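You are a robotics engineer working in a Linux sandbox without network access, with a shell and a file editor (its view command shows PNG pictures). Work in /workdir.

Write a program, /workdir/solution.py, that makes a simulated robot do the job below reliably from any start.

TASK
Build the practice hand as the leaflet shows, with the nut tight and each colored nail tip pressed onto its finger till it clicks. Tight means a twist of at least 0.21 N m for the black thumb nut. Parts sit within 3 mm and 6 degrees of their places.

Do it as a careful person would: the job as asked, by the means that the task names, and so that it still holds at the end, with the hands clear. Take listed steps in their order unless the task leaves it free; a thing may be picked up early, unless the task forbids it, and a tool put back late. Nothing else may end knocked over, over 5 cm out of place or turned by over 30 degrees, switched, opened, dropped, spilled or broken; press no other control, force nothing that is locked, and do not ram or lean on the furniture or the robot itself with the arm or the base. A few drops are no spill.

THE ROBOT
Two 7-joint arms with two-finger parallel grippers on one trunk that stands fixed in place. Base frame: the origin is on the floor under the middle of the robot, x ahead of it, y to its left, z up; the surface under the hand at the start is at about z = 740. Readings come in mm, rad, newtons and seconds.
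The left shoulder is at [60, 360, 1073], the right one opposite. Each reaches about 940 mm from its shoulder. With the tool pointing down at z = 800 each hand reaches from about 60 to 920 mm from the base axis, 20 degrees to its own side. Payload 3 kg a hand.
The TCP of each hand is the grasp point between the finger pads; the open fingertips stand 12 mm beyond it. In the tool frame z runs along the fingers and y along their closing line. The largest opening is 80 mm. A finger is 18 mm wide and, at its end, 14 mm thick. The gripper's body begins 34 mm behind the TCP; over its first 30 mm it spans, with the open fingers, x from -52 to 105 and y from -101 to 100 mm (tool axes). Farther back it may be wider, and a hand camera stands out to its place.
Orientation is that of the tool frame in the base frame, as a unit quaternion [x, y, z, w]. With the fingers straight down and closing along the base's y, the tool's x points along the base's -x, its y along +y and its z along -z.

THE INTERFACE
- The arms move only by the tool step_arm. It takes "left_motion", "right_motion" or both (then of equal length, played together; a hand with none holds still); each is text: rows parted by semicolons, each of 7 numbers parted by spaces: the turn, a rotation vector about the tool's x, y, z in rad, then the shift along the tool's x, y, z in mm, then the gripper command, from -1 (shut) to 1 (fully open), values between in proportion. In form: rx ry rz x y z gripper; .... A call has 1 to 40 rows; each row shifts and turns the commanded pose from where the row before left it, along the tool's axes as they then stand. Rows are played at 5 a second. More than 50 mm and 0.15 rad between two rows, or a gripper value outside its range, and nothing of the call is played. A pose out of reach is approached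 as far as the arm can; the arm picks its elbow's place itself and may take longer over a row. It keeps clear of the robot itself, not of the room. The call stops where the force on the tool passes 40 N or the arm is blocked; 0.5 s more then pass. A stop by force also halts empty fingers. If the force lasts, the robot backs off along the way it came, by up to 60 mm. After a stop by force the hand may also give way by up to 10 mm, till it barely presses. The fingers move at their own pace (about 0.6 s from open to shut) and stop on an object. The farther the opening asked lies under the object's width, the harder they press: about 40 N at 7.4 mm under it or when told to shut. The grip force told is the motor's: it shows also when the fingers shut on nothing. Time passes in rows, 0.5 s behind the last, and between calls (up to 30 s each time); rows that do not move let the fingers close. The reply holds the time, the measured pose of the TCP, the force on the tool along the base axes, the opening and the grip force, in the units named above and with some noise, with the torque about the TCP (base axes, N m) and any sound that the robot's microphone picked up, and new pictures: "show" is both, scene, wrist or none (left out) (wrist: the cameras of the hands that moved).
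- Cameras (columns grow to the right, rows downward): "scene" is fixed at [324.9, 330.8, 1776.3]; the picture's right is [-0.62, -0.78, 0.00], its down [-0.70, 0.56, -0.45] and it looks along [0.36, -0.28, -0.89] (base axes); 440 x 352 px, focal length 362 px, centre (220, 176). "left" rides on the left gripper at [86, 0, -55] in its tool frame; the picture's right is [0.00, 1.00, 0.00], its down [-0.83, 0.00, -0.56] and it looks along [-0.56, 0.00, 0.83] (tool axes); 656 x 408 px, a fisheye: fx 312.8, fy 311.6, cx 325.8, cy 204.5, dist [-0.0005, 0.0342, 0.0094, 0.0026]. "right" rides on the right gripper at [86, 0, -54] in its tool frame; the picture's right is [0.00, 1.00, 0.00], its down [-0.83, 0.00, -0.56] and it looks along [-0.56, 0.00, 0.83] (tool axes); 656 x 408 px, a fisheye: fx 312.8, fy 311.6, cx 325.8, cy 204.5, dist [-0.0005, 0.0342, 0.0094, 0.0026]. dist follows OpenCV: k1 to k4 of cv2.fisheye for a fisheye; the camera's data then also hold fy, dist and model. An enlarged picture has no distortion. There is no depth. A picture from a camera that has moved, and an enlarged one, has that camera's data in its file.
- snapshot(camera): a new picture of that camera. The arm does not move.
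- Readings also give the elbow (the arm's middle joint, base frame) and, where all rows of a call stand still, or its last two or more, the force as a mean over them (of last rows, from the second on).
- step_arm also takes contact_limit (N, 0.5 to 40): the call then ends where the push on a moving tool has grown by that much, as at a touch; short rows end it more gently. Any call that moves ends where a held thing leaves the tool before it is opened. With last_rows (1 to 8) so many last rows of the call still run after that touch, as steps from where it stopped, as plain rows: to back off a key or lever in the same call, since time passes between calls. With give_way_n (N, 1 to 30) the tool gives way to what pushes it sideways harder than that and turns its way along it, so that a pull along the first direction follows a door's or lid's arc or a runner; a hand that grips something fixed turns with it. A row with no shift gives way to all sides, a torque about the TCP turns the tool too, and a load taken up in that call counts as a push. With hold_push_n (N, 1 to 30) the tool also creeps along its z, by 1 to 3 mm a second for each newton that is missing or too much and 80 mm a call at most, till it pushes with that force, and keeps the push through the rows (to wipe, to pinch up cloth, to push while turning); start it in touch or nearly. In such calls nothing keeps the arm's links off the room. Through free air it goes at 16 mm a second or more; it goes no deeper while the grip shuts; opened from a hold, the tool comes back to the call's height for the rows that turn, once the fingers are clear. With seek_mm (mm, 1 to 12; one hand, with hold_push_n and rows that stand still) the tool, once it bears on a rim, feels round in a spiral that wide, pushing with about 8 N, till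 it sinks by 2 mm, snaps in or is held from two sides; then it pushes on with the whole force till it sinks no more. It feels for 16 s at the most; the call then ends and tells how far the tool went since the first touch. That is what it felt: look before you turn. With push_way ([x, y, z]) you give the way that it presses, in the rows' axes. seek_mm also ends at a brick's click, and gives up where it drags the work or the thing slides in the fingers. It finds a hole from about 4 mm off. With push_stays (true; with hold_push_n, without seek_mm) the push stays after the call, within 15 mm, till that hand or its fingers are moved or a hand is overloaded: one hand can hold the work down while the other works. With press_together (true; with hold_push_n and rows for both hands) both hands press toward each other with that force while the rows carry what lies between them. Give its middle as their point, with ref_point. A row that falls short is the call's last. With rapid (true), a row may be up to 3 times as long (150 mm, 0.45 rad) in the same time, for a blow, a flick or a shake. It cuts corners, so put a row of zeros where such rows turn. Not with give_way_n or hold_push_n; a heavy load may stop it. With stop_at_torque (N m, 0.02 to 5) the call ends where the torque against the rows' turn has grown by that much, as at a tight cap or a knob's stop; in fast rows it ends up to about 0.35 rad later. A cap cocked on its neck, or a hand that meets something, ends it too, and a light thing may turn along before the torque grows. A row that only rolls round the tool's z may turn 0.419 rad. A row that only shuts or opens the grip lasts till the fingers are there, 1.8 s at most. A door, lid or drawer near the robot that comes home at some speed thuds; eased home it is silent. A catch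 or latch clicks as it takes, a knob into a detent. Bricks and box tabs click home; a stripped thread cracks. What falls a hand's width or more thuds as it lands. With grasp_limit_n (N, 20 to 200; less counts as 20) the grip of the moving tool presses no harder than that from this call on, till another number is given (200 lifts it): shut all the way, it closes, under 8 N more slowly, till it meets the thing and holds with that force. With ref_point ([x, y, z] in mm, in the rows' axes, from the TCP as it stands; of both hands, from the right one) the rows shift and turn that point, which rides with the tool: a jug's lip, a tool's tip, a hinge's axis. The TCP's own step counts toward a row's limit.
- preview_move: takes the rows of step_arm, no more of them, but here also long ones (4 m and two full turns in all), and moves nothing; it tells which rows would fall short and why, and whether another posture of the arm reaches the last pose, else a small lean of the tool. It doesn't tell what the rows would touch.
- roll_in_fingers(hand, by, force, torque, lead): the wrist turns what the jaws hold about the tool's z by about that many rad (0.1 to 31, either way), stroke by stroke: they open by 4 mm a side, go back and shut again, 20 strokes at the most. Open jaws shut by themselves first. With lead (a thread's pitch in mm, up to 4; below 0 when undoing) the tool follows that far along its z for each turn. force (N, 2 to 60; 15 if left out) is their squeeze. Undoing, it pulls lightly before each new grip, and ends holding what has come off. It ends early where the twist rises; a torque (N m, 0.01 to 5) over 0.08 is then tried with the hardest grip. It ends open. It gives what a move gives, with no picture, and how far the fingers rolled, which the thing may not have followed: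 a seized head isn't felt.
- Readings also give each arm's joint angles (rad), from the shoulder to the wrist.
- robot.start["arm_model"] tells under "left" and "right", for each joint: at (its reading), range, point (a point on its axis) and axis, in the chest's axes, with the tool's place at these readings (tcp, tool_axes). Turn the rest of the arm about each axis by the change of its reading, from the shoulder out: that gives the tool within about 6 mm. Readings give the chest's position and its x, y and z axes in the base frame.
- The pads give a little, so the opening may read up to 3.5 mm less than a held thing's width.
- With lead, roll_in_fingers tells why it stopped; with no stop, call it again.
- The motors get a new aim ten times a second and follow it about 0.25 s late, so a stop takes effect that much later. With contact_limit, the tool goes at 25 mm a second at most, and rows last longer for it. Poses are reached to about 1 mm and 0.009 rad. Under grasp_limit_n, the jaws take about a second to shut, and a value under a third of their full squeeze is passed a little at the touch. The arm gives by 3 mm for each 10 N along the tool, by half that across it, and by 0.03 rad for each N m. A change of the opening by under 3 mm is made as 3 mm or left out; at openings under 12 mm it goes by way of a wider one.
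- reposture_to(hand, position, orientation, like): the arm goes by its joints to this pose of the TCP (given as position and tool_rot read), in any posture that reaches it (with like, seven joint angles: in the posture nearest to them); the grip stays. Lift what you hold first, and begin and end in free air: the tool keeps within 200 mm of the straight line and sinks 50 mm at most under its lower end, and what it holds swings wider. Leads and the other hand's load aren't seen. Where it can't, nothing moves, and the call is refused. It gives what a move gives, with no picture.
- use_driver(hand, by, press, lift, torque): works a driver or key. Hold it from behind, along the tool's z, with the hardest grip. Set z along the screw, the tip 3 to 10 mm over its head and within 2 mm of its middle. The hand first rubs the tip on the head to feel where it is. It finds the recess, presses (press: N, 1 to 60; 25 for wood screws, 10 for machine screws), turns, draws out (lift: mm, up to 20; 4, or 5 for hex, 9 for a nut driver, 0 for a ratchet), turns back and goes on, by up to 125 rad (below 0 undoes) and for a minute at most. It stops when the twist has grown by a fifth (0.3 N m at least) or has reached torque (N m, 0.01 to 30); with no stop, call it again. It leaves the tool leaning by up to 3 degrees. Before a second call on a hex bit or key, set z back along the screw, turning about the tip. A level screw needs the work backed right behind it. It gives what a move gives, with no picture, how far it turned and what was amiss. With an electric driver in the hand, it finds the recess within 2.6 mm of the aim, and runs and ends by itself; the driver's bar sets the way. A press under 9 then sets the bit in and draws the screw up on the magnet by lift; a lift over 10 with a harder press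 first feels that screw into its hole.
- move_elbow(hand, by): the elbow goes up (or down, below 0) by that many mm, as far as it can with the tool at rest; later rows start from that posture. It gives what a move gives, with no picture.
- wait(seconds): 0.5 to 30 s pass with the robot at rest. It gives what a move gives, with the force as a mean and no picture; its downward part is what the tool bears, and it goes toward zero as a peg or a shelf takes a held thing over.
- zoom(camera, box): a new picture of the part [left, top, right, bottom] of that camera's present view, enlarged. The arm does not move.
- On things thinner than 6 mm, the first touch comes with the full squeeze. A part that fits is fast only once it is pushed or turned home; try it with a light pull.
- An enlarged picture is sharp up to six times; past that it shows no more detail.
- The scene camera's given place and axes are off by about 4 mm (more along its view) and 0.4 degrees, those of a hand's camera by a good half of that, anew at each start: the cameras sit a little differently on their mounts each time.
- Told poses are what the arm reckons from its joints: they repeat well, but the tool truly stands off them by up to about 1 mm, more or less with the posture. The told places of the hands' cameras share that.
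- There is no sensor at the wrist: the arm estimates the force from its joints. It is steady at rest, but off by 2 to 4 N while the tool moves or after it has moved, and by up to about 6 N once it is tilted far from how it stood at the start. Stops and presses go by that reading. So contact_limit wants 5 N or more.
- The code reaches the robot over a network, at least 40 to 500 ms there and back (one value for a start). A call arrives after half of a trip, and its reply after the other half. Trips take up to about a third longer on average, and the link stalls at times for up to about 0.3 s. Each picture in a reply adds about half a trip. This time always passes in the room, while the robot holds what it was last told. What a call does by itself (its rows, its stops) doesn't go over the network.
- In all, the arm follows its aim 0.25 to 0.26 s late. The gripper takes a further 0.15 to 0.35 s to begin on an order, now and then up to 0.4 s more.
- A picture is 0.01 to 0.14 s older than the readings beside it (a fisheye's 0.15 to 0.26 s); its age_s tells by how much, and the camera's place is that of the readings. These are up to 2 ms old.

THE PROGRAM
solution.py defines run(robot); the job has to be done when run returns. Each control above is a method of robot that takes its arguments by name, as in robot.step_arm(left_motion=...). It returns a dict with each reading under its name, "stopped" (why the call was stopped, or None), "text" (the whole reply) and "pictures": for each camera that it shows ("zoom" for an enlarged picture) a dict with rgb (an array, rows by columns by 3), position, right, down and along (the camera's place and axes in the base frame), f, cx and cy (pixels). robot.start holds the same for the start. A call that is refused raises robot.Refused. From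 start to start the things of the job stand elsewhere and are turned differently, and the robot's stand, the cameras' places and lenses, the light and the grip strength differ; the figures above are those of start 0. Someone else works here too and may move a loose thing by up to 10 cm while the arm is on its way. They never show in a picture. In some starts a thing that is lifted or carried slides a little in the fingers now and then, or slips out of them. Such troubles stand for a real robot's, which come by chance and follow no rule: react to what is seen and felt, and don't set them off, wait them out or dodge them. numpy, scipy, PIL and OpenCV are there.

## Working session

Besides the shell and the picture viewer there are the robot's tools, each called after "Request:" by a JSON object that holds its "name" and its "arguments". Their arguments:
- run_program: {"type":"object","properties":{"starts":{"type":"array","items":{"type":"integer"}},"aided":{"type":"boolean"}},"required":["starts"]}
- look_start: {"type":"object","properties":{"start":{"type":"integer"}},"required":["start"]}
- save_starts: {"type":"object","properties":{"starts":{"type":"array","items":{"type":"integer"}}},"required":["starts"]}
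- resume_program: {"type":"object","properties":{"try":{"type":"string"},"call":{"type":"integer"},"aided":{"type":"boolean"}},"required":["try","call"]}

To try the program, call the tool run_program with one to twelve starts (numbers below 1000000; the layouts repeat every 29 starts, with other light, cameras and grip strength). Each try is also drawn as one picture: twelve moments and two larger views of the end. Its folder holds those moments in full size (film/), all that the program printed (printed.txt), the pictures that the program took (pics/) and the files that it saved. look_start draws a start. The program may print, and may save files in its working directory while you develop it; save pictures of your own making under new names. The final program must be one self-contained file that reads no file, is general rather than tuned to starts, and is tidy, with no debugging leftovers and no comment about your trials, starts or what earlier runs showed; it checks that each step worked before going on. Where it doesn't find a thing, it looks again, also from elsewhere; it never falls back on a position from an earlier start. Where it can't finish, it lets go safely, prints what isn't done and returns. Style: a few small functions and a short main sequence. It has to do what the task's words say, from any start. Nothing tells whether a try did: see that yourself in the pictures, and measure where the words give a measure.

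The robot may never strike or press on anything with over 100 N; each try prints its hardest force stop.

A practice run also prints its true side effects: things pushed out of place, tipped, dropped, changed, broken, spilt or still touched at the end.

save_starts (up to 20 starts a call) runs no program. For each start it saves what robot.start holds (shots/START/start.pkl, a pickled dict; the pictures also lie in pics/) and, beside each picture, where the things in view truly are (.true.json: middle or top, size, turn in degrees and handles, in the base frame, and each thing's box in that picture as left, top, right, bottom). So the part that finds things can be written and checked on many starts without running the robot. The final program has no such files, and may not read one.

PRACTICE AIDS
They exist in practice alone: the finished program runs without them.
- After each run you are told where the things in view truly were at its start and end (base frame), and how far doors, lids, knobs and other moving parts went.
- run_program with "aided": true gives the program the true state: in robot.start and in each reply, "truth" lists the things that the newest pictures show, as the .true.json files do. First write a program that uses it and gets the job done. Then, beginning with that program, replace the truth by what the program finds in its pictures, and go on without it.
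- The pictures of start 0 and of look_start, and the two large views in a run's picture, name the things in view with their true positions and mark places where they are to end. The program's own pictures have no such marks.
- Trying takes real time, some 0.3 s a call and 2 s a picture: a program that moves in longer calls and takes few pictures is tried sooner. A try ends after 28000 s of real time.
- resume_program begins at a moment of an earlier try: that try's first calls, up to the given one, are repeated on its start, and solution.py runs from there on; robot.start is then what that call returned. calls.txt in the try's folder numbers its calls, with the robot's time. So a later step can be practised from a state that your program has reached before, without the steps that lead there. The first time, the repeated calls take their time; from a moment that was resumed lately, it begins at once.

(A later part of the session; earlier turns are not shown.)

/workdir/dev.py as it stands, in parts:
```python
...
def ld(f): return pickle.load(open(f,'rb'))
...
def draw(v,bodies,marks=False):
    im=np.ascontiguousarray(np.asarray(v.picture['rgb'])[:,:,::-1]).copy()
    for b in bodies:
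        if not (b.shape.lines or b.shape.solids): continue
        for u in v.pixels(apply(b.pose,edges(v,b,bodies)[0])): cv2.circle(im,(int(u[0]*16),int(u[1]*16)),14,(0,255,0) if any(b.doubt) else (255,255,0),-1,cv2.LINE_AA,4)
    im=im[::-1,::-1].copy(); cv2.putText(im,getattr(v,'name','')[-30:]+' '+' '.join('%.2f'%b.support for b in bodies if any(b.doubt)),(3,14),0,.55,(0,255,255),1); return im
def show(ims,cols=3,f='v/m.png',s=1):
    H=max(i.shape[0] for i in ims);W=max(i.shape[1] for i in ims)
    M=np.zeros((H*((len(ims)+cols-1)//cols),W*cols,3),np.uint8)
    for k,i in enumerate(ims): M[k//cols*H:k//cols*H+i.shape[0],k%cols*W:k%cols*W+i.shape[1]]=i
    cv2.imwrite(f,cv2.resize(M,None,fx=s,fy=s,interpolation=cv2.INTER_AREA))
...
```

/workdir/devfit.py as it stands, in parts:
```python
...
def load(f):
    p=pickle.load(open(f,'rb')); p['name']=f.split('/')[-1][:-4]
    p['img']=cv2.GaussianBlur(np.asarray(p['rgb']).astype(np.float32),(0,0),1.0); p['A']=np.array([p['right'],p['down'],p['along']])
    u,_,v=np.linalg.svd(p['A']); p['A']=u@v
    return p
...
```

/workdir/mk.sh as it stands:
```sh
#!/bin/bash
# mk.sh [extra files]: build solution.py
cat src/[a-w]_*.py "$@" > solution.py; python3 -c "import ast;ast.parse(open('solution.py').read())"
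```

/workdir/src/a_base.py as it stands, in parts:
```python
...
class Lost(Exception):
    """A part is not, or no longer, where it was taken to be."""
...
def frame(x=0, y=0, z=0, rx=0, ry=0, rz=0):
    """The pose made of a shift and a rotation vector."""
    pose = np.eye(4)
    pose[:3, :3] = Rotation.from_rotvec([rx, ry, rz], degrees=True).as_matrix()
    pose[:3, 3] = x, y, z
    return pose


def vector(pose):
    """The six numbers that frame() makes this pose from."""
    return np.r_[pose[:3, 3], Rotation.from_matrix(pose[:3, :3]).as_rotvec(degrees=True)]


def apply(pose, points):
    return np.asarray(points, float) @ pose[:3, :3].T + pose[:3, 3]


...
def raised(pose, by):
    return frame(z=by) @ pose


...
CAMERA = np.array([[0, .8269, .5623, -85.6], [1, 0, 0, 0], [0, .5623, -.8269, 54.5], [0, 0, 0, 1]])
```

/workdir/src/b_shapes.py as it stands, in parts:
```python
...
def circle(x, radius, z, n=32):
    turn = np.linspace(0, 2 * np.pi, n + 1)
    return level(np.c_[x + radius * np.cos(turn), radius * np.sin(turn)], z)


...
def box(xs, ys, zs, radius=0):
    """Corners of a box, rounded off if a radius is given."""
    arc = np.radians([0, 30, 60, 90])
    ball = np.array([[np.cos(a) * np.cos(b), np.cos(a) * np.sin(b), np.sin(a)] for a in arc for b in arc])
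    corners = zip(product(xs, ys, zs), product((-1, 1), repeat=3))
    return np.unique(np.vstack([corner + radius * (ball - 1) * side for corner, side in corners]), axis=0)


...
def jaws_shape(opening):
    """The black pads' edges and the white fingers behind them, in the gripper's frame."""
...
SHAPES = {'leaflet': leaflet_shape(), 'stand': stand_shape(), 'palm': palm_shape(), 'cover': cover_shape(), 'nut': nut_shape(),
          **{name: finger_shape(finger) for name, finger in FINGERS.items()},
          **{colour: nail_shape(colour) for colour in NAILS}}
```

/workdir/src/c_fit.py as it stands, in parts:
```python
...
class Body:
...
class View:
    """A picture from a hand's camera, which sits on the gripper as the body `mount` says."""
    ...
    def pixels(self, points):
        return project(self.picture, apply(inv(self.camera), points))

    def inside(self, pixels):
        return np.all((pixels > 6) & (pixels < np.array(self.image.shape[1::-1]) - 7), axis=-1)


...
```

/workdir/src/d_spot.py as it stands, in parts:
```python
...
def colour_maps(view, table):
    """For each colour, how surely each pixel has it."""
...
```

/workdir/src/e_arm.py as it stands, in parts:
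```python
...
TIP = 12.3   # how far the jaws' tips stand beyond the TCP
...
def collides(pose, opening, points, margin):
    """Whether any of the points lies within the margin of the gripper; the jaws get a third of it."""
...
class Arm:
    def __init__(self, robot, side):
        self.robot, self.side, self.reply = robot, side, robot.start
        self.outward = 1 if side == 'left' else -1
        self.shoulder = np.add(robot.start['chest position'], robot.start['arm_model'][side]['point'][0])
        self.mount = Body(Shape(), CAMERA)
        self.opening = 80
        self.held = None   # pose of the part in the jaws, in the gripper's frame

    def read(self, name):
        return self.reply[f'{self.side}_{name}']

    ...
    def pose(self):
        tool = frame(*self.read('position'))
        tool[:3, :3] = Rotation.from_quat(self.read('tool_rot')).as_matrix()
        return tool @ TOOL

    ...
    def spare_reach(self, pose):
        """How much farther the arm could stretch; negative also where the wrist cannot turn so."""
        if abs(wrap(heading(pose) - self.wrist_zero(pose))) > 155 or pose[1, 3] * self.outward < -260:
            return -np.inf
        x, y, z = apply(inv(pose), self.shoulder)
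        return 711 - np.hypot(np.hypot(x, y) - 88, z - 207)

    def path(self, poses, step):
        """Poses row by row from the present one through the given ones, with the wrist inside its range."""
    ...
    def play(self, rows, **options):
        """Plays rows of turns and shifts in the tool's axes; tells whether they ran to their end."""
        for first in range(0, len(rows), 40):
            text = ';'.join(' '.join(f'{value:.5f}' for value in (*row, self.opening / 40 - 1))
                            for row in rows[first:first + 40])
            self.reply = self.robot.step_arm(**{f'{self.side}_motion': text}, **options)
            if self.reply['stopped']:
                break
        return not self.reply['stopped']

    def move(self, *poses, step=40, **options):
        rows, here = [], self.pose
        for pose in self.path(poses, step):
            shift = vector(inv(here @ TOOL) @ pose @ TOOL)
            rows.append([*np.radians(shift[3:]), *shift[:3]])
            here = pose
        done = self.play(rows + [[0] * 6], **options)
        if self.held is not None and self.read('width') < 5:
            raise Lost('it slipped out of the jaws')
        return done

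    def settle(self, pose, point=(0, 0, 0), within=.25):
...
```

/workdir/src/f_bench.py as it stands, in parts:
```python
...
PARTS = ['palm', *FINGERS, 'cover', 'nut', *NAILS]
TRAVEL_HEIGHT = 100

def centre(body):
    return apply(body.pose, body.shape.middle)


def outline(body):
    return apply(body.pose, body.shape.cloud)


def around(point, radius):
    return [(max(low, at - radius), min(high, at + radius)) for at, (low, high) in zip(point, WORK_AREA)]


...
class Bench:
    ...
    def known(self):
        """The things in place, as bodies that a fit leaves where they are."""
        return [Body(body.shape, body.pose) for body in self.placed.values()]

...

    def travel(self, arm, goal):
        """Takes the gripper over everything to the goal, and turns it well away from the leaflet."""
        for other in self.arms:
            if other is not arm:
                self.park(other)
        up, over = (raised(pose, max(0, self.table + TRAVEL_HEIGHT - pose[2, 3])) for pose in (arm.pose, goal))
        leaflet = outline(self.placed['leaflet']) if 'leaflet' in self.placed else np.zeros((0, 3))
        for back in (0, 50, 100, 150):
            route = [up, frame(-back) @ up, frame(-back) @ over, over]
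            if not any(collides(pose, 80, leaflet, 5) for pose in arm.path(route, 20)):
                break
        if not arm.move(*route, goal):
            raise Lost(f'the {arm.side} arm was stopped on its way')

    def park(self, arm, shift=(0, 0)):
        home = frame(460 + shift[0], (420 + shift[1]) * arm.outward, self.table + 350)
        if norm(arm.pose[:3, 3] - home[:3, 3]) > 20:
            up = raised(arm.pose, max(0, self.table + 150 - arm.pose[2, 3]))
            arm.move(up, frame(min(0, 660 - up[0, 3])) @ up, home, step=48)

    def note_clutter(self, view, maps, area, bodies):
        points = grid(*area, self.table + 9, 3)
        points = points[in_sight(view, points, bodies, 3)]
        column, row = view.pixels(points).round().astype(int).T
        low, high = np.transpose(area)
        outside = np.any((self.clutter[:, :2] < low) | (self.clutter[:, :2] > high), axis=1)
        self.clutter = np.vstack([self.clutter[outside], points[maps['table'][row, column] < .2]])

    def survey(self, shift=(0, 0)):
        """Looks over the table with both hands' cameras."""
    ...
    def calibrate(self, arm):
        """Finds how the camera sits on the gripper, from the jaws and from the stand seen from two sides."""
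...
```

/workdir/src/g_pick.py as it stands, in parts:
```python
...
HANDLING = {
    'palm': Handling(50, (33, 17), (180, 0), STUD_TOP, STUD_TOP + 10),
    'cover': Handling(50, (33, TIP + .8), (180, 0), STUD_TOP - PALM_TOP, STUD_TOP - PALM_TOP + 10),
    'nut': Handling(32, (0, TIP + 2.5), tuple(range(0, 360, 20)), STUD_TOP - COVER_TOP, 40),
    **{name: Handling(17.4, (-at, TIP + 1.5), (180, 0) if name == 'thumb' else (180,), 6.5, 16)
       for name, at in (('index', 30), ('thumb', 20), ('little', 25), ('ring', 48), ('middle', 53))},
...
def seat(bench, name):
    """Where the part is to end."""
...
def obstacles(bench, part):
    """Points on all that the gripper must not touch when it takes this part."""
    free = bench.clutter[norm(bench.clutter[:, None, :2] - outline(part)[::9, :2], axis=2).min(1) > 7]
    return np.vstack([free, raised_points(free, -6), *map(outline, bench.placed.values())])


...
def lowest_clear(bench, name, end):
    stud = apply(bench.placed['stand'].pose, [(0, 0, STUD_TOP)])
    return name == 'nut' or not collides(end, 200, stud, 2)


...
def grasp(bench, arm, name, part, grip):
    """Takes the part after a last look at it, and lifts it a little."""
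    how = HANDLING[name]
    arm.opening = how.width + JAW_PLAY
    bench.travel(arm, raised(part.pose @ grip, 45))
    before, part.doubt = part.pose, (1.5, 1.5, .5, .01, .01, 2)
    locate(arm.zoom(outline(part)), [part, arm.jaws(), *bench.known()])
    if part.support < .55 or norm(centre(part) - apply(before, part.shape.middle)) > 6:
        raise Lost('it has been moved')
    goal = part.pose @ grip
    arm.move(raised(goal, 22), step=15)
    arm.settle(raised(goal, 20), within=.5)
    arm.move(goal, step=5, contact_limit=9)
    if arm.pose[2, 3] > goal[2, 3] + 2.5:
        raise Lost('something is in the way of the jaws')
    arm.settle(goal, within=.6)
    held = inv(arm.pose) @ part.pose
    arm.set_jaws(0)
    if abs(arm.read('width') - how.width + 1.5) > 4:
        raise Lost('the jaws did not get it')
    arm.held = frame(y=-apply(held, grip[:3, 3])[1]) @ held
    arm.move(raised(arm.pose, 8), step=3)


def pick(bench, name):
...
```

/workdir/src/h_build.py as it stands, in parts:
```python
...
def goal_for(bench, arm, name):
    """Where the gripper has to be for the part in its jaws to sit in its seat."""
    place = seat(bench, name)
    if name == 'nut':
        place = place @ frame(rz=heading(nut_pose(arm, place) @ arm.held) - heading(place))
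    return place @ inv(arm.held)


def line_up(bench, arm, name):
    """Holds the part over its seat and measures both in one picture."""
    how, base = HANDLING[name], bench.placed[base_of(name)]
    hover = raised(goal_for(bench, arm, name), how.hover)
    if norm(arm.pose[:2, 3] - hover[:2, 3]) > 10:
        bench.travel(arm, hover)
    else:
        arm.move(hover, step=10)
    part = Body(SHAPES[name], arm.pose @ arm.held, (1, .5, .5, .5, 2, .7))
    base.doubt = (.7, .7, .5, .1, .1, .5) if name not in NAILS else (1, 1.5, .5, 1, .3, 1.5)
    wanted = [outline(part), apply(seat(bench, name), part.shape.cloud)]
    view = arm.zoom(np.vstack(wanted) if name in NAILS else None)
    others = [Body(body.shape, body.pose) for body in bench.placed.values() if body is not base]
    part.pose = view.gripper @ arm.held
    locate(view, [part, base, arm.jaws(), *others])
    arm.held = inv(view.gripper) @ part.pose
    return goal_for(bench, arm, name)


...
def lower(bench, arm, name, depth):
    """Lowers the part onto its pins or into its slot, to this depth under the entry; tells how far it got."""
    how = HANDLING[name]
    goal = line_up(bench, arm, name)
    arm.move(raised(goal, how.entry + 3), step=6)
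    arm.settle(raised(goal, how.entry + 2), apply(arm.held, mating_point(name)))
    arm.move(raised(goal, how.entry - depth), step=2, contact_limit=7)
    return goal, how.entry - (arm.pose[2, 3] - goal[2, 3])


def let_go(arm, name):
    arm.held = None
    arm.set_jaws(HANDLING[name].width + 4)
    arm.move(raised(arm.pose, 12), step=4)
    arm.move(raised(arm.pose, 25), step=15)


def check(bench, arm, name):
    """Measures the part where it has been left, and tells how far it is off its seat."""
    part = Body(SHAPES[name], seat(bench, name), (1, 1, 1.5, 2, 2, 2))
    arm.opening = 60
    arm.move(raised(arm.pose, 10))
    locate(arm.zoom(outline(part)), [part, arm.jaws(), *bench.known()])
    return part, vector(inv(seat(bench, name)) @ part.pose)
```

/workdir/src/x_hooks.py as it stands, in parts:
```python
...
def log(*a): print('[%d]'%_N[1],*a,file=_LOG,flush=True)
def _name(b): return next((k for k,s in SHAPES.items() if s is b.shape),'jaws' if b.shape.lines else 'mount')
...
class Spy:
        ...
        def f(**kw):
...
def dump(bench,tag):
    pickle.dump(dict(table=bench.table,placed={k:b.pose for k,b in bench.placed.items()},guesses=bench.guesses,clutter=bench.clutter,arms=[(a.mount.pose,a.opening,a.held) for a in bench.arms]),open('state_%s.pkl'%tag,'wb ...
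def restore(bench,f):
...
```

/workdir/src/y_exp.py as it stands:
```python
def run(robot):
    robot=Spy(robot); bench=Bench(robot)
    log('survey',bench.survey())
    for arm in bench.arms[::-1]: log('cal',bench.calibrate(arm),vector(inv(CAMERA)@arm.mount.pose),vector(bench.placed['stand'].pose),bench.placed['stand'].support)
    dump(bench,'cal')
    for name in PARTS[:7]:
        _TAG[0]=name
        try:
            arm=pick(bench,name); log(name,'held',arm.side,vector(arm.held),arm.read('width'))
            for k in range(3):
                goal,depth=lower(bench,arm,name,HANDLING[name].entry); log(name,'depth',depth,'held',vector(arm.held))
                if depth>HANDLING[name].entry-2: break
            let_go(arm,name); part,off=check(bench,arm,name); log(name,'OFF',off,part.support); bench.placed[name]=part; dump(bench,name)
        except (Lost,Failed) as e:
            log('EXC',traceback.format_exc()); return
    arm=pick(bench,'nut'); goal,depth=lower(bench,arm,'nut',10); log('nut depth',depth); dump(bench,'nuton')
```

```bash
cd /workdir && cat > t6.py <<'E'
from dev import *
s=ld('runs/009_start5/state_cal.pkl')
class R: start=ld('shots/5/start.pkl')
b=Bench(R)
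b.table=s['table']; b.placed={k:Body(SHAPES[k],p) for k,p in s['placed'].items()}; b.guesses=s['guesses']; b.clutter=s['clutter']
print(b.table,[a.shoulder for a in b.arms],len(b.clutter))
part=Body(SHAPES['palm'],frame(607.88,450.01,740.19,rz=4.24))
pts=obstacles(b,part); how=HANDLING['palm']; goal=seat(b,'palm')
for arm in b.arms:
  for yaw in how.yaws:
    for pitch in (-9,0,9):
        grip=frame(how.at[0],0,how.at[1],rz=yaw)@frame(ry=pitch); end=goal@grip
        print(arm.side,yaw,pitch,arm.spare_reach(part.pose@grip),arm.spare_reach(end),collides(part.pose@grip,64,pts,6),collides(end,50,outline(b.placed['leaflet']),6),lowest_clear(b,'palm',end))
E
python3 t6.py; cat runs/009_start5/printed.txt | head; cat runs/009_start5/texts.txt | head -60
```

```text
739.833647043005 [array([  60.1,  360.2, 1073. ]), array([  60.1, -359.8, 1073. ])] 10165
left 180 -9 168.81359462514558 -9.520253087241827 False False True
left 180 0 199.32513887551823 17.795196386041653 False False True
left 180 9 225.8190669083026 42.250031334670325 False False True
left 0 -9 225.81906690830272 42.250031334670325 False False True
left 0 0 199.32513887551823 17.795196386041766 False False True
left 0 9 168.81359462514558 -9.520253087241827 False False True
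right 180 -9 -inf 27.49509947601598 False False True
right 180 0 -inf 56.32446330965661 False False True
right 180 9 -inf 82.0867229698149 False False True
right 0 -9 -inf 82.08672296981479 False False True
right 0 0 -inf 56.324463309656494 False False True
right 0 9 -inf 27.49509947601598 False False True
[1] step_arm {'left_motion': '-0.00040 0.00000 -0.00040 8.24562 42.79775 -2.96562 1.00000;'} 
 time_s: 1.9
left_position: [460.1, 420.0, 1089.4]
left_tool_rot: [0.001, 1.0, -0.002, 0.0]
left_force: [1.3, -1.4, -0.3]
left_moment: [-0.05, 0.0, -0.08]
left_width: 79.9
left_finger_force: 0.1
left_joint angles: [0.012, -0.459, -0.148, 2.485, -0.07, 1.112, -0.093]
left_elbow: [-7.1, 373.0, 1392.1]
right_position: [511.2, -198.3, 1009.3]
right_tool_rot: [0.001, 1.0, 0.001, -0.001]
right_force: [0.5, -0.2, -0.3]
right_moment: [0.14, 0.09, -0.01]
right_width: 79.9
right_finger_force: 0.0
right_joint angles: [0.243, -0.126, 0.101, 2.386, 0.019, 0.883, 0.332]
right_elbow: [99.2, -342.1, 1397.0]
left joints allow a turn about the tool's z of: [4.363, -3.142]
chest position: [0.3, 0.2, 1073.0]
chest axes: [[1.0, 0.0002, -0.0002], [-0.0002, 1.0, 0.0], [0.0002, 0.0, 1.0]]
[2] step_arm {'right_motion': '0.00033 -0.00033 -0.00033 8.45307 -36.89010 -13.45684 1.0000'} 
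 time_s: 4.2
left_position: [460.0, 419.7, 1089.6]
left_tool_rot: [0.001, 1.0, -0.001, 0.001]
left_force: [0.6, -0.5, -1.5]
left_moment: [-0.1, -0.03, -0.12]
left_width: 79.9
left_finger_force: 0.0
left_joint angles: [0.012, -0.459, -0.147, 2.485, -0.07, 1.112, -0.091]
left_elbow: [-7.1, 373.0, 1392.1]
right_position: [459.4, -420.4, 1090.2]
right_tool_rot: [0.001, 1.0, 0.001, 0.0]
right_force: [0.5, -0.4, 0.2]
right_moment: [-0.09, 0.12, -0.03]
right_width: 79.9
right_finger_force: 0.0
right_joint angles: [0.037, -0.463, -0.171, 2.484, -0.082, 1.115, -0.079]
right_elbow: [-7.9, -376.9, 1392.2]
right joints allow a turn about the tool's z of: [3.142, -4.363]
chest position: [0.1, 0.2, 1073.0]
chest axes: [[1.0, -0.0001, 0.0], [0.0001, 1.0, 0.0], [0.0, 0.0, 1.0]]
[3] snapshot {'camera': 'left'} 
 taken
[4] snapshot {'camera': 'right'} 
 taken
[5] step_arm {'right_motion': '0.00015 -0.00000 -0.00015 -14.72770 30.43384 16.37159 1.0000'} 
 time_s: 13.7
left_position: [459.9, 419.6, 1089.6]
left_tool_rot: [0.001, 1.0, -0.001, 0.0]
left_force: [-0.8, 0.3, -0.6]
left_moment: [-0.2, -0.26, -0.07]
left_width: 79.9
left_finger_force: 0.1
left_joint angles: [0.012, -0.459, -0.147, 2.485, -0.07, 1.112, -0.091]
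left_elbow: [-7.1, 373.0, 1392.1]
right_position: [651.3, -24.6, 876.7]
right_tool_rot: [-0.002, 1.0, -0.001, 0.002]
right_force: [0.0, -0.7, 0.7]
right_moment: [0.01, -0.09, -0.02]
```

View /workdir/runs/009_start5/film.png

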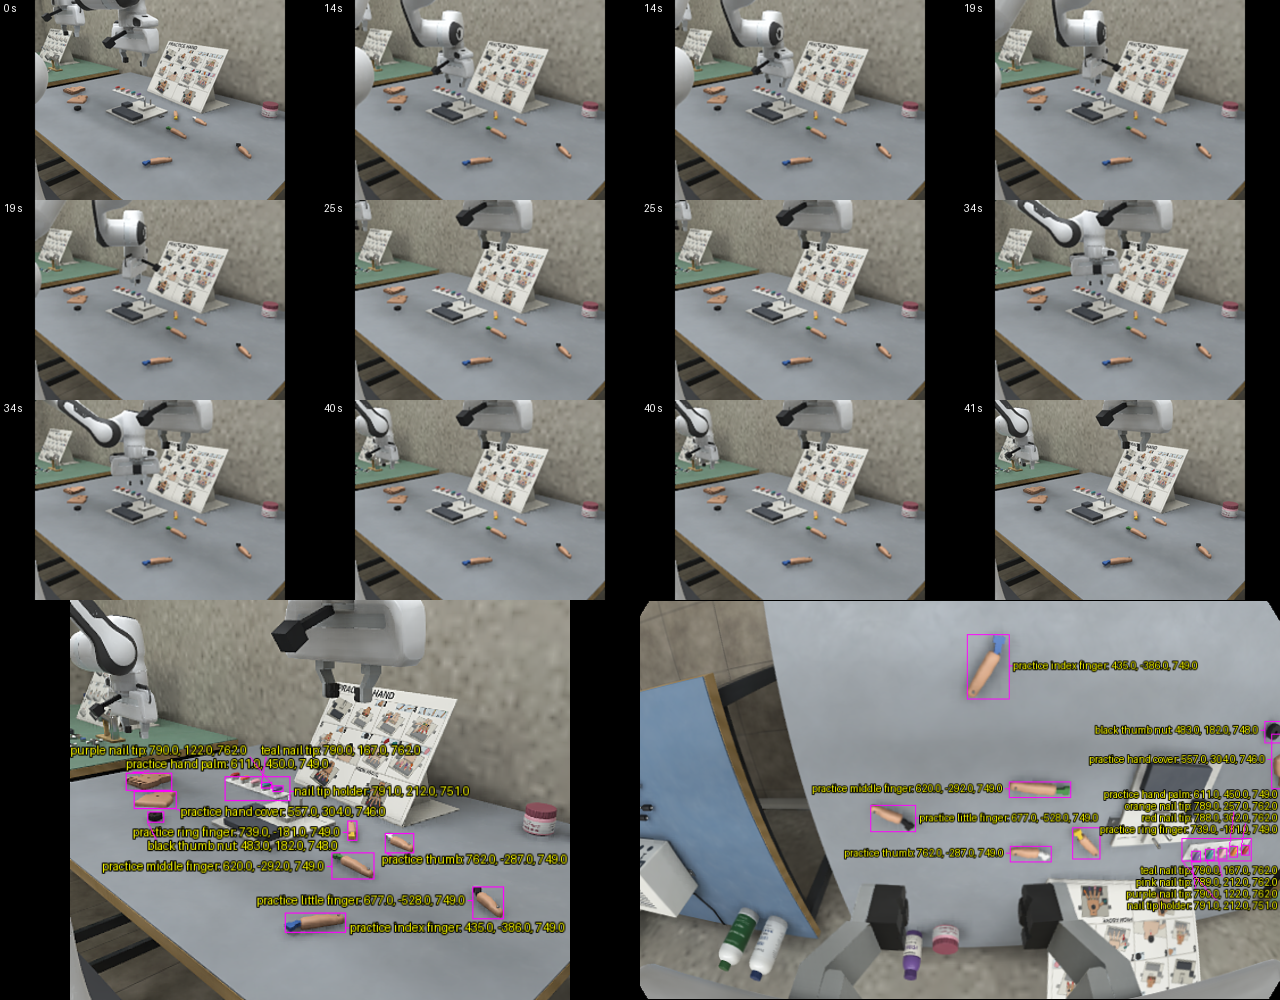

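```bash
cd /workdir && ls runs/009_start5/pics; cat runs/009_start5/pics/*left*.json | tail -40 | tr -d ' \n' | head -c 1500; cat runs/009_start5/calls.txt
```

```text
000_left.json
000_left.png
000_right.json
000_right.png
000_scene.json
000_scene.png
003_left.json
003_left.png
004_right.json
004_right.png
007_zoom.json
007_zoom.png
010_zoom.json
010_zoom.png
014_zoom.json
014_zoom.png
017_zoom.json
017_zoom.png
020_left.json
020_left.png
021_zoom.json
021_zoom.png
{"position":[414.7,205.5,1129.3],"right":[-0.0011,1.0,-0.002],"down":[0.8263,0.002,0.5633],"along":[0.5633,-0.0011,-0.8263],"f":312.8,"cx":325.8,"cy":204.5,"fy":311.6,"dist":[-0.0005,0.0342,0.0094,0.0026],"model":"fisheye","age_s":0.196}{"position":[373.8,419.8,1143.4],"right":[-0.001,1.0,-0.0015],"down":[0.8258,0.0017,0.564],"along":[0.5641,-0.0006,-0.8258],"f":312.8,"cx":325.8,"cy":204.5,"fy":311.6,"dist":[-0.0005,0.0342,0.0094,0.0026],"model":"fisheye","age_s":0.187}{"position":[499.6,451.5,944.5],"right":[0.006,1.0,0.0004],"down":[0.8252,-0.0052,0.5648],"along":[0.5647,-0.003,-0.8253],"f":312.8,"cx":325.8,"cy":204.5,"fy":311.6,"dist":[-0.0005,0.0342,0.0094,0.0026],"model":"fisheye","age_s":0.184}1 1.9 s step_arm
2 4.2 s step_arm
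3 4.5 s snapshot
4 5.0 s snapshot
5 13.7 s step_arm
6 14.0 s zoom
7 19.2 s step_arm
8 19.5 s zoom
9 24.8 s step_arm
10 28.8 s step_arm
11 29.2 s zoom
12 34.2 s step_arm
13 34.5 s zoom
14 39.6 s step_arm
15 40.0 s snapshot
16 40.6 s zoom
```

```bash
cd /workdir && cat >> dev.py <<'E'
def pic(f,mount=None):
    """View from a run's pics/NNN_x.png"""
    p=json.load(open(f[:-4]+'.json')); p['rgb']=cv2.imread(f)[:,:,::-1]
    cam=np.eye(4); cam[:3,:3]=Rotation.from_matrix(np.column_stack([p[a] for a in('right','down','along')])).as_matrix(); cam[:3,3]=p['position']
    v=View(p,(cam@inv(CAMERA))[:3,3],Body(None,CAMERA.copy() if mount is None else mount)); v.name=f; return v
def bench_from(f,start=5):
    s=ld(f)
    class R: pass
    R.start=ld('shots/%d/start.pkl'%start)
    b=Bench(R); b.table=s['table']; b.placed={k:Body(SHAPES[k],p) for k,p in s['placed'].items()}; b.guesses=s['guesses']; b.clutter=s['clutter']
    for a,(m,o,h) in zip(b.arms,s['arms']): a.mount.pose=m; a.opening=o; a.held=h
    return b
E
cat > t6.py <<'E'
from dev import *
b=bench_from('runs/009_start5/state_cal.pkl')
part=Body(SHAPES['palm'],frame(607.88,450.01,740.19,rz=4.24))
v=pic('runs/009_start5/pics/020_left.png',b.arms[0].mount.pose)
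maps=colour_maps(v,b.table); j=Body(jaws_shape(80),v.gripper)
b.note_clutter(v,maps,around(centre(part),130),[part,j,*b.known()])
im=draw(v,[part,j]); H,W=im.shape[:2]
for u in v.pixels(b.clutter): 
    if v.inside(u): cv2.circle(im,(W-1-int(u[0]),H-1-int(u[1])),1,(0,0,255),-1)
show([im,np.dstack([maps['table'][::-1,::-1]*255]*3).astype(np.uint8)],2)
E
python3 t6.py
```

```text
(no output)
```

View /workdir/v/m.png

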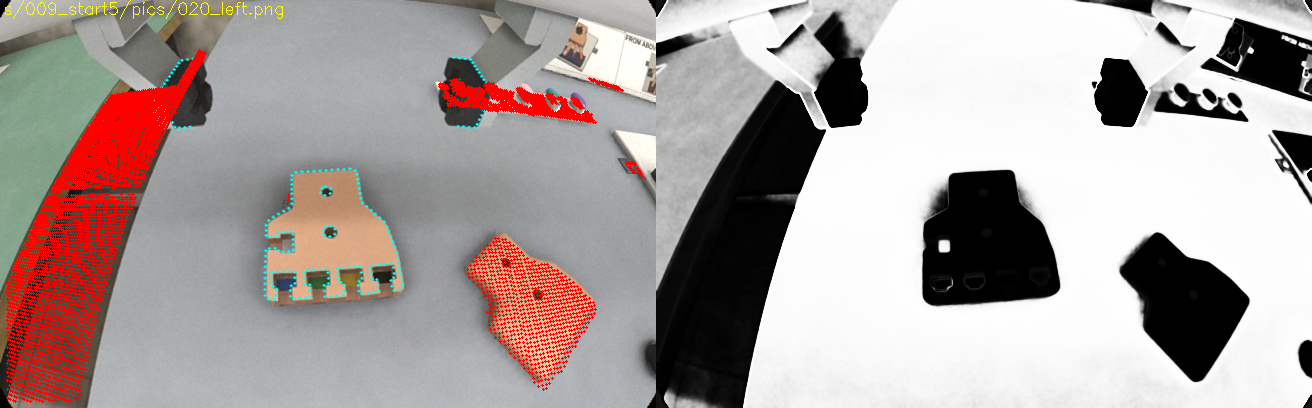

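```bash
cd /workdir && sed -i 's/axis=2).min(1) > 7\]/axis=2).min(1) > 14]/' src/g_pick.py && ./mk.sh src/x_hooks.py src/y_exp.py
```

```text
(no output)
```

Request:
{"name": "run_program", "arguments": {"starts": [5]}}

```text
start 5: the program ran to its end; ended at 60 s after 25 calls; force stops 0; side effects: none; picture: runs/010_start5/film.png
truly, at the start (base frame, mm): practice hand palm middle [611.0, 450.0, 749.0], turned -86.0 degrees; practice hand cover middle [557.0, 304.0, 746.0], turned -53.0 degrees; practice thumb middle [762.0, -287.0, 749.0], turned -4.0 degrees; practice index finger middle [435.0, -386.0, 749.0], turned 62.0 degrees; practice middle finger middle [620.0, -292.0, 749.0], turned -5.0 degrees; practice ring finger middle [739.0, -181.0, 749.0], turned 135.0 degrees; practice little finger middle [677.0, -528.0, 749.0], turned -25.0 degrees; black thumb nut middle [483.0, 182.0, 748.0], turned 15.0 degrees; teal nail tip middle [790.0, 167.0, 762.0], turned -89.0 degrees; red nail tip middle [788.0, 302.0, 762.0], turned -89.0 degrees; pink nail tip middle [789.0, 212.0, 762.0], turned -89.0 degrees; purple nail tip middle [790.0, 122.0, 762.0], turned -89.0 degrees; orange nail tip middle [789.0, 257.0, 762.0], turned -89.0 degrees; nail tip holder middle [791.0, 212.0, 751.0], turned -89.0 degrees
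truly, at the end (base frame, mm): practice hand palm middle [671.0, 272.0, 749.0], turned -97.0 degrees; practice hand cover middle [557.0, 304.0, 746.0], turned -53.0 degrees; practice thumb middle [762.0, -287.0, 749.0], turned -4.0 degrees; practice index finger middle [435.0, -386.0, 749.0], turned 62.0 degrees; practice middle finger middle [620.0, -292.0, 749.0], turned -5.0 degrees; practice ring finger middle [739.0, -181.0, 749.0], turned 135.0 degrees; practice little finger middle [677.0, -528.0, 749.0], turned -25.0 degrees; black thumb nut middle [483.0, 182.0, 748.0], turned 15.0 degrees; teal nail tip middle [790.0, 167.0, 762.0], turned -89.0 degrees; red nail tip middle [788.0, 302.0, 762.0], turned -89.0 degrees; pink nail tip middle [789.0, 212.0, 762.0], turned -89.0 degrees; purple nail tip middle [790.0, 122.0, 762.0], turned -89.0 degrees; orange nail tip middle [789.0, 257.0, 762.0], turned -89.0 degrees; nail tip holder middle [791.0, 212.0, 751.0], turned -89.0 degrees; leaflet middle [965.0, -41.0, 873.0], turned -98.0 degrees
```

```bash
cd /workdir && tail -n +15 runs/010_start5/log.txt; grep -v "joint\|elbow\|chest\|right_" runs/010_start5/texts.txt | tail -75
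```

```text
[13] cal True [-2.08  2.84  4.28 -0.01  0.12 -0.09] [690.73 -40.83 760.87  -0.01   0.06   0.3 ] 0.8351920693928129
[13] STATE cal
[16]   fit v7 palm moved [-0.31 -1.71  0.46 -0.   -0.   -3.76] at [607.77 449.61 740.34  -0.    -0.     4.24] sup 0.99
[18]   fit v8 palm moved [-0.54 -0.59 -0.41 -0.   -0.    0.03] at [607.28 448.98 739.92  -0.    -0.     4.27] sup 0.99
[21]     step_arm left {'contact_limit': 9} t 53.1 [640.2, 450.8, 757.0] F [-0.1, -2.0, -0.4] w 64.0 STOP None {}
[24] palm held left [  32.98    0.15  -17.08    0.54   -0.02 -179.74] 50.7
[25]     step_arm left {} t 59.9 [680.7, 210.1, 840.2] F [0.0, 0.4, -0.5] w 17.4 STOP stopped in row 9 (left hand): the held thing left the tool; the commanded pose is now the measured one {}
[25] EXC Traceback (most recent call last):
  File "solution.py", line 964, in run
    goal,depth=lower(bench,arm,name,HANDLING[name].entry); log(name,'depth',depth,'held',vector(arm.held))
               ~~~~~^^^^^^^^^^^^^^^^^^^^^^^^^^^^^^^^^^^^^
  File "solution.py", line 895, in lower
    goal = line_up(bench, arm, name)
  File "solution.py", line 874, in line_up
    bench.travel(arm, hover)
    ~~~~~~~~~~~~^^^^^^^^^^^^
  File "solution.py", line 655, in travel
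    raise Lost(f'the {arm.side} arm was stopped on its way')
<run_path>.Lost: the left arm was stopped on its way

left_moment: [0.05, -0.17, -0.17]
left_width: 79.9
left_finger_force: 0.0
[15] snapshot {'camera': 'left'} 
 taken
[16] zoom {'camera': 'left', 'box': '[241.02411468834364, 89.78037582483037, 405.96584929890173, '} 
 
[17] step_arm {'left_motion': '-0.00022 0.00017 0.11798 -2.20710 0.05966 1.92487 0.60000;-0'} 
 time_s: 47.9
left_position: [641.1, 452.3, 802.8]
left_tool_rot: [0.999, 0.038, -0.001, -0.002]
left_force: [0.2, 0.5, -0.2]
left_moment: [-0.09, -0.03, -0.03]
left_width: 64.0
left_finger_force: 0.1
[18] zoom {'camera': 'left', 'box': '[225.7859369512752, 155.59715716967256, 424.1630780348952, 3'} 
 
[19] step_arm {'left_motion': '-0.00204 0.00094 0.00074 -0.46572 0.44261 11.93803 0.60000;-'} 
 time_s: 50.0
left_position: [640.2, 451.9, 779.2]
left_tool_rot: [0.999, 0.039, 0.0, -0.002]
left_force: [0.0, -0.5, 1.6]
left_moment: [0.06, -0.07, -0.13]
left_width: 64.0
left_finger_force: 0.0
[20] step_arm {'left_motion': '-0.00401 -0.00012 0.00347 -0.04902 0.46647 2.27586 0.60000;0'} 
 time_s: 51.3
left_position: [640.0, 451.9, 776.8]
left_tool_rot: [0.999, 0.035, 0.003, 0.001]
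left_force: [1.1, -0.4, 0.9]
left_moment: [0.02, 0.05, -0.15]
left_width: 64.0
left_finger_force: 0.1
[21] step_arm {'left_motion': '0.00055 -0.00147 -0.00113 0.00916 0.10695 4.96982 0.60000;0.', 'contact_limit': '9'} 
 time_s: 53.1
left_position: [640.2, 450.8, 757.0]
left_tool_rot: [0.999, 0.039, -0.004, 0.0]
left_force: [-0.1, -2.0, -0.4]
left_moment: [0.21, -0.11, -0.1]
left_width: 64.0
left_finger_force: 0.2
[22] step_arm {'left_motion': '-0.00031 0.00802 0.00347 0.03771 -0.63926 0.07762 0.60000;0.'} 
 time_s: 54.3
left_position: [640.1, 451.0, 757.2]
left_tool_rot: [0.999, 0.035, 0.003, 0.0]
left_force: [-0.1, -0.9, 1.3]
left_moment: [0.06, -0.09, -0.12]
left_width: 64.0
left_finger_force: 0.1
[23] step_arm {'left_motion': '0.00000 0.00000 0.00000 0.00000 0.00000 0.00000 -1.00000'} 
 time_s: 55.8
left_position: [640.2, 451.8, 757.1]
left_tool_rot: [0.999, 0.035, 0.003, 0.002]
left_force: [-0.2, -1.1, 0.1]
left_mean force: [-0.05, -0.94, 1.35]
left_moment: [0.06, -0.16, -0.09]
left_width: 50.7
left_finger_force: 39.4
[24] step_arm {'left_motion': '-0.00000 -0.00000 0.00000 0.01562 0.01122 -2.66660 -1.00000;'} 
 time_s: 57.5
left_position: [640.0, 452.1, 764.8]
left_tool_rot: [0.999, 0.036, 0.003, 0.001]
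left_force: [-0.6, 0.3, -3.5]
left_moment: [-0.07, -0.13, -0.13]
left_width: 50.7
left_finger_force: 38.6
[25] step_arm {'left_motion': '0.00000 -0.00000 -0.00000 0.22245 0.08317 -37.53669 -1.00000'} 
 time_s: 59.9
left_position: [680.7, 210.1, 840.2]
left_tool_rot: [1.0, 0.022, -0.001, -0.003]
left_force: [0.0, 0.4, -0.5]
left_moment: [-0.13, 0.03, -0.14]
left_width: 17.4
left_finger_force: 0.0
stopped in row 9 (left hand): the held thing left the tool; the commanded pose is now the measured one
```

View /workdir/runs/010_start5/film.png

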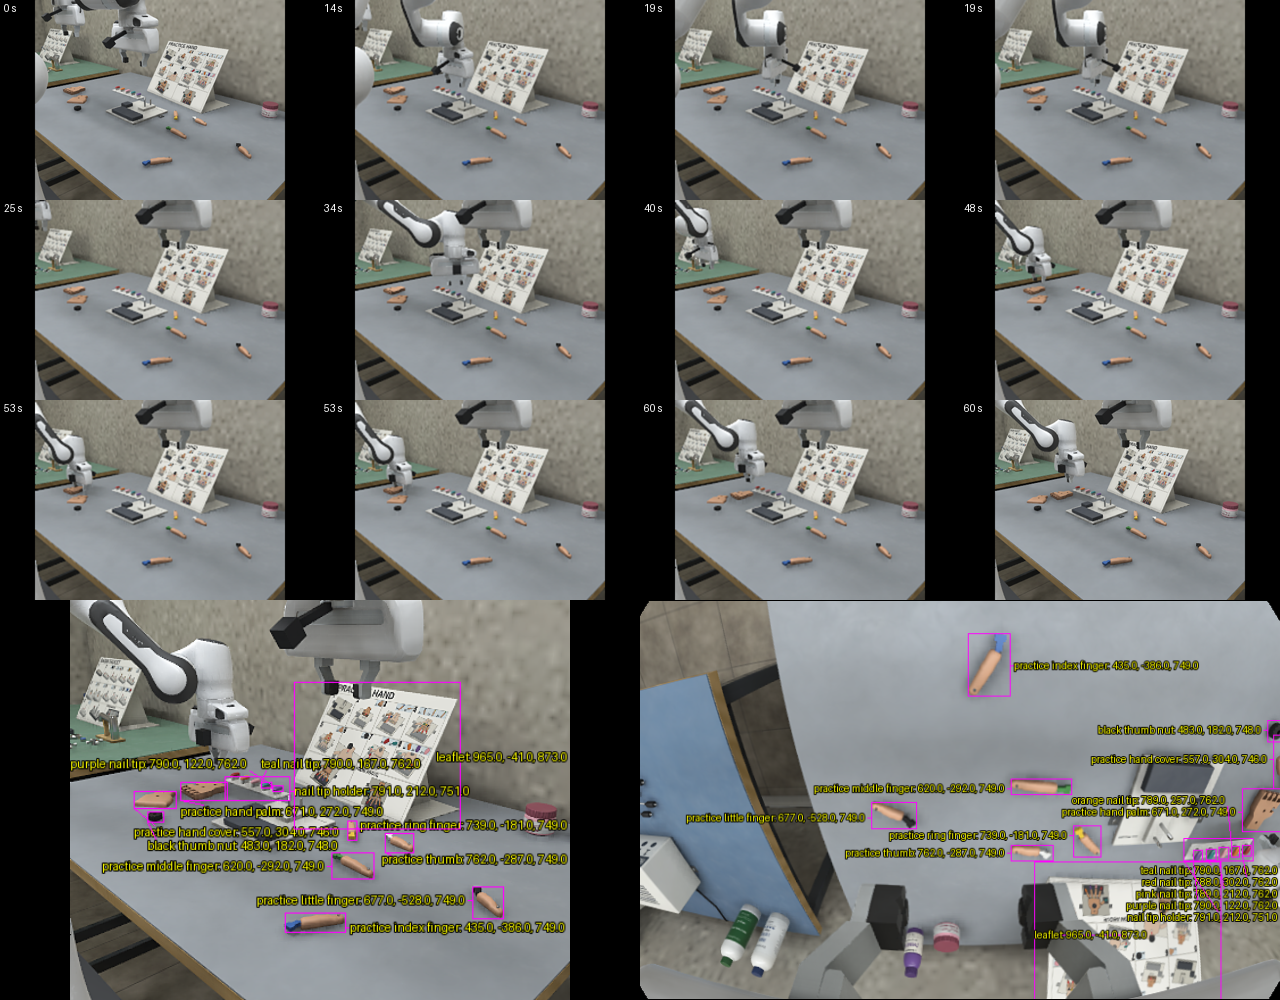

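```bash
cd /workdir && python3 - <<'E'
import re
p='src/e_arm.py'; s=open(p).read()
s=s.replace("""                break
        return not self.reply['stopped']
""","""                break
        if self.held is not None and (self.read('finger_force') < 5 or self.read('width') < 5):
            raise Lost('it slipped out of the jaws')
        return not self.reply['stopped']
""")
s=s.replace("""        done = self.play(rows + [[0] * 6], **options)
        if self.held is not None and self.read('width') < 5:
            raise Lost('it slipped out of the jaws')
        return done
""","""        return self.play(rows + [[0] * 6], **options)
""")
s=s.replace("""        self.held = None   # pose of the part in the jaws, in the gripper's frame
""","""        self.held = None   # the part in the jaws, with its pose in the gripper's frame
""")
open(p,'w').write(s)
p='src/f_bench.py'; s=open(p).read()
a=s.index("    def travel("); b=s.index("    def park(")
s=s[:a]+'''    def headroom(self, arm, pose):
        """How far the gripper has to rise from this pose to pass over all that is under it and its load."""
        load = box((-9, 9), (-arm.opening / 2 - 15, arm.opening / 2 + 15), (-TIP, 0))
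        load = apply(pose, load if arm.held is None else np.vstack([load, outline(arm.held)]))
        low, high = load.min(0), load.max(0)
        points = np.vstack([outline(body) for name, body in self.placed.items() if name != 'leaflet'] or [load[:0]])
        under = np.all((points[:, :2] > low[:2] - 30) & (points[:, :2] < high[:2] + 30), axis=1)
        return max(0, points[under, 2].max(initial=self.table + LOOSE_HEIGHT) + 10 - low[2])

    def travel(self, arm, goal):
        """Takes the gripper over everything to the goal, and turns it well away from the leaflet."""
        for other in self.arms:
            if other is not arm:
                self.park(other)
        leaflet, step = outline(self.placed['leaflet']), 40 if arm.held is None else 20
        for back in (0, 50, 100, 150):
            route = [arm.pose, *arm.path([frame(-back) @ arm.pose, frame(-back) @ goal, goal], step)]
            route = [raised(pose, self.headroom(arm, pose)) for pose in route]
            if not any(collides(pose, 80, leaflet, 5) for pose in route[1:-1]):
                break
        if not arm.move(*route, goal, step=step + 5):
            raise Lost(f'the {arm.side} arm was stopped on its way')

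'''+s[b:]
s=s.replace("TRAVEL_HEIGHT = 100","LOOSE_HEIGHT = 30   # no loose part stands higher")
open(p,'w').write(s)
p='src/g_pick.py'; s=open(p).read()
s=s.replace("arm.held = frame(y=-apply(held, grip[:3, 3])[1]) @ held","arm.held = Body(part.shape, frame(y=-apply(held, grip[:3, 3])[1]) @ held)")
open(p,'w').write(s)
p='src/h_build.py'; s=open(p).read()
s=s.replace("@ arm.held)","@ arm.held.pose)").replace("inv(arm.held)","inv(arm.held.pose)").replace("@ arm.held,","@ arm.held.pose,").replace("view.gripper @ arm.held\n","view.gripper @ arm.held.pose\n").replace("arm.held = inv(view","arm.held.pose = inv(view").replace("apply(arm.held,","apply(arm.held.pose,")
open(p,'w').write(s)
E
grep -n "held" src/h_build.py
cat > src/y_exp.py <<'E'
def run(robot):
    robot=Spy(robot); bench=Bench(robot)
    log('survey',bench.survey())
    for arm in bench.arms[::-1]: log('cal',bench.calibrate(arm),vector(inv(CAMERA)@arm.mount.pose),vector(bench.placed['stand'].pose),bench.placed['stand'].support)
    dump(bench,'cal')
    for name in PARTS[:8]:
      _TAG[0]=name
      for attempt in range(3):
        try:
            arm=pick(bench,name); log(name,'held',arm.side,vector(arm.held.pose),arm.read('width'))
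            if name=='nut':
                goal,depth=lower(bench,arm,'nut',10); log('nut depth',depth); dump(bench,'nuton'); return
            for k in range(3):
                goal,depth=lower(bench,arm,name,HANDLING[name].entry); log(name,'depth',depth,'held',vector(arm.held.pose))
                if depth>HANDLING[name].entry-2: break
            let_go(arm,name); part,off=check(bench,arm,name); log(name,'OFF',off,part.support); bench.placed[name]=part; dump(bench,name)
            break
        except Lost as e:
            log('LOST',e)
            for arm in bench.arms:
                if arm.held is not None:
                    bench.guesses[name].insert(0,arm.pose@arm.held.pose); arm.held=None
        except Exception as e:
            log('EXC',traceback.format_exc()); return
      else: return
E
python3 - <<'E'
p='/workdir/src/x_hooks.py'; s=open(p).read()
s=s.replace("(a.mount.pose,a.opening,a.held) for","(a.mount.pose,a.opening,a.held and (_name(a.held),a.held.pose)) for").replace("a.held=h","a.held=h and Body(SHAPES[h[0]],h[1])")
open(p,'w').write(s)
p='/workdir/dev.py'; s=open(p).read()
s=s.replace("a.held=h","a.held=h and Body(SHAPES[h[0]],h[1])")
open(p,'w').write(s)
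E
./mk.sh src/x_hooks.py src/y_exp.py
```

```text
13:        place = place @ frame(rz=heading(nut_pose(arm, place) @ arm.held.pose) - heading(place))
14:    return place @ inv(arm.held.pose)
25:    part = Body(SHAPES[name], arm.pose @ arm.held.pose, (1, .5, .5, .5, 2, .7))
30:    part.pose = view.gripper @ arm.held.pose
32:    arm.held.pose = inv(view.gripper) @ part.pose
45:    arm.settle(raised(goal, how.entry + 2), apply(arm.held.pose, mating_point(name)))
51:    arm.held = None
```

Request:
{"name": "run_program", "arguments": {"starts": [5]}}

```text
start 5: the program ran to its end; ended at 605 s after 362 calls; force stops 18, the hardest at 54 N; side effects: whand nut is still touched; picture: runs/011_start5/film.png
truly, at the start (base frame, mm): practice hand palm middle [611.0, 450.0, 749.0], turned -86.0 degrees; practice hand cover middle [557.0, 304.0, 746.0], turned -53.0 degrees; practice thumb middle [762.0, -287.0, 749.0], turned -4.0 degrees; practice index finger middle [435.0, -386.0, 749.0], turned 62.0 degrees; practice middle finger middle [620.0, -292.0, 749.0], turned -5.0 degrees; practice ring finger middle [739.0, -181.0, 749.0], turned 135.0 degrees; practice little finger middle [677.0, -528.0, 749.0], turned -25.0 degrees; black thumb nut middle [483.0, 182.0, 748.0], turned 15.0 degrees; teal nail tip middle [790.0, 167.0, 762.0], turned -89.0 degrees; red nail tip middle [788.0, 302.0, 762.0], turned -89.0 degrees; pink nail tip middle [789.0, 212.0, 762.0], turned -89.0 degrees; purple nail tip middle [790.0, 122.0, 762.0], turned -89.0 degrees; orange nail tip middle [789.0, 257.0, 762.0], turned -89.0 degrees; nail tip holder middle [791.0, 212.0, 751.0], turned -89.0 degrees
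truly, at the end (base frame, mm): practice hand palm middle [672.0, -115.0, 759.0], turned -110.0 degrees; practice hand cover middle [695.0, -40.0, 776.0], turned -89.0 degrees; practice thumb middle [674.0, 10.0, 767.0], turned -151.0 degrees; practice index finger middle [521.0, -34.0, 748.0], turned -26.0 degrees; practice middle finger middle [619.0, -28.0, 775.0], turned -97.0 degrees; practice ring finger middle [623.0, -56.0, 774.0], turned -77.0 degrees; practice little finger middle [614.0, -97.0, 775.0], turned -45.0 degrees; black thumb nut middle [691.0, -40.0, 808.0], turned -17.0 degrees; teal nail tip middle [790.0, 167.0, 762.0], turned -89.0 degrees; red nail tip middle [788.0, 302.0, 762.0], turned -89.0 degrees; pink nail tip middle [789.0, 212.0, 762.0], turned -89.0 degrees; purple nail tip middle [790.0, 122.0, 762.0], turned -89.0 degrees; orange nail tip middle [789.0, 257.0, 762.0], turned -89.0 degrees; leaflet middle [965.0, -41.0, 873.0], turned -98.0 degrees; nail tip holder middle [791.0, 212.0, 751.0], turned -89.0 degrees
```

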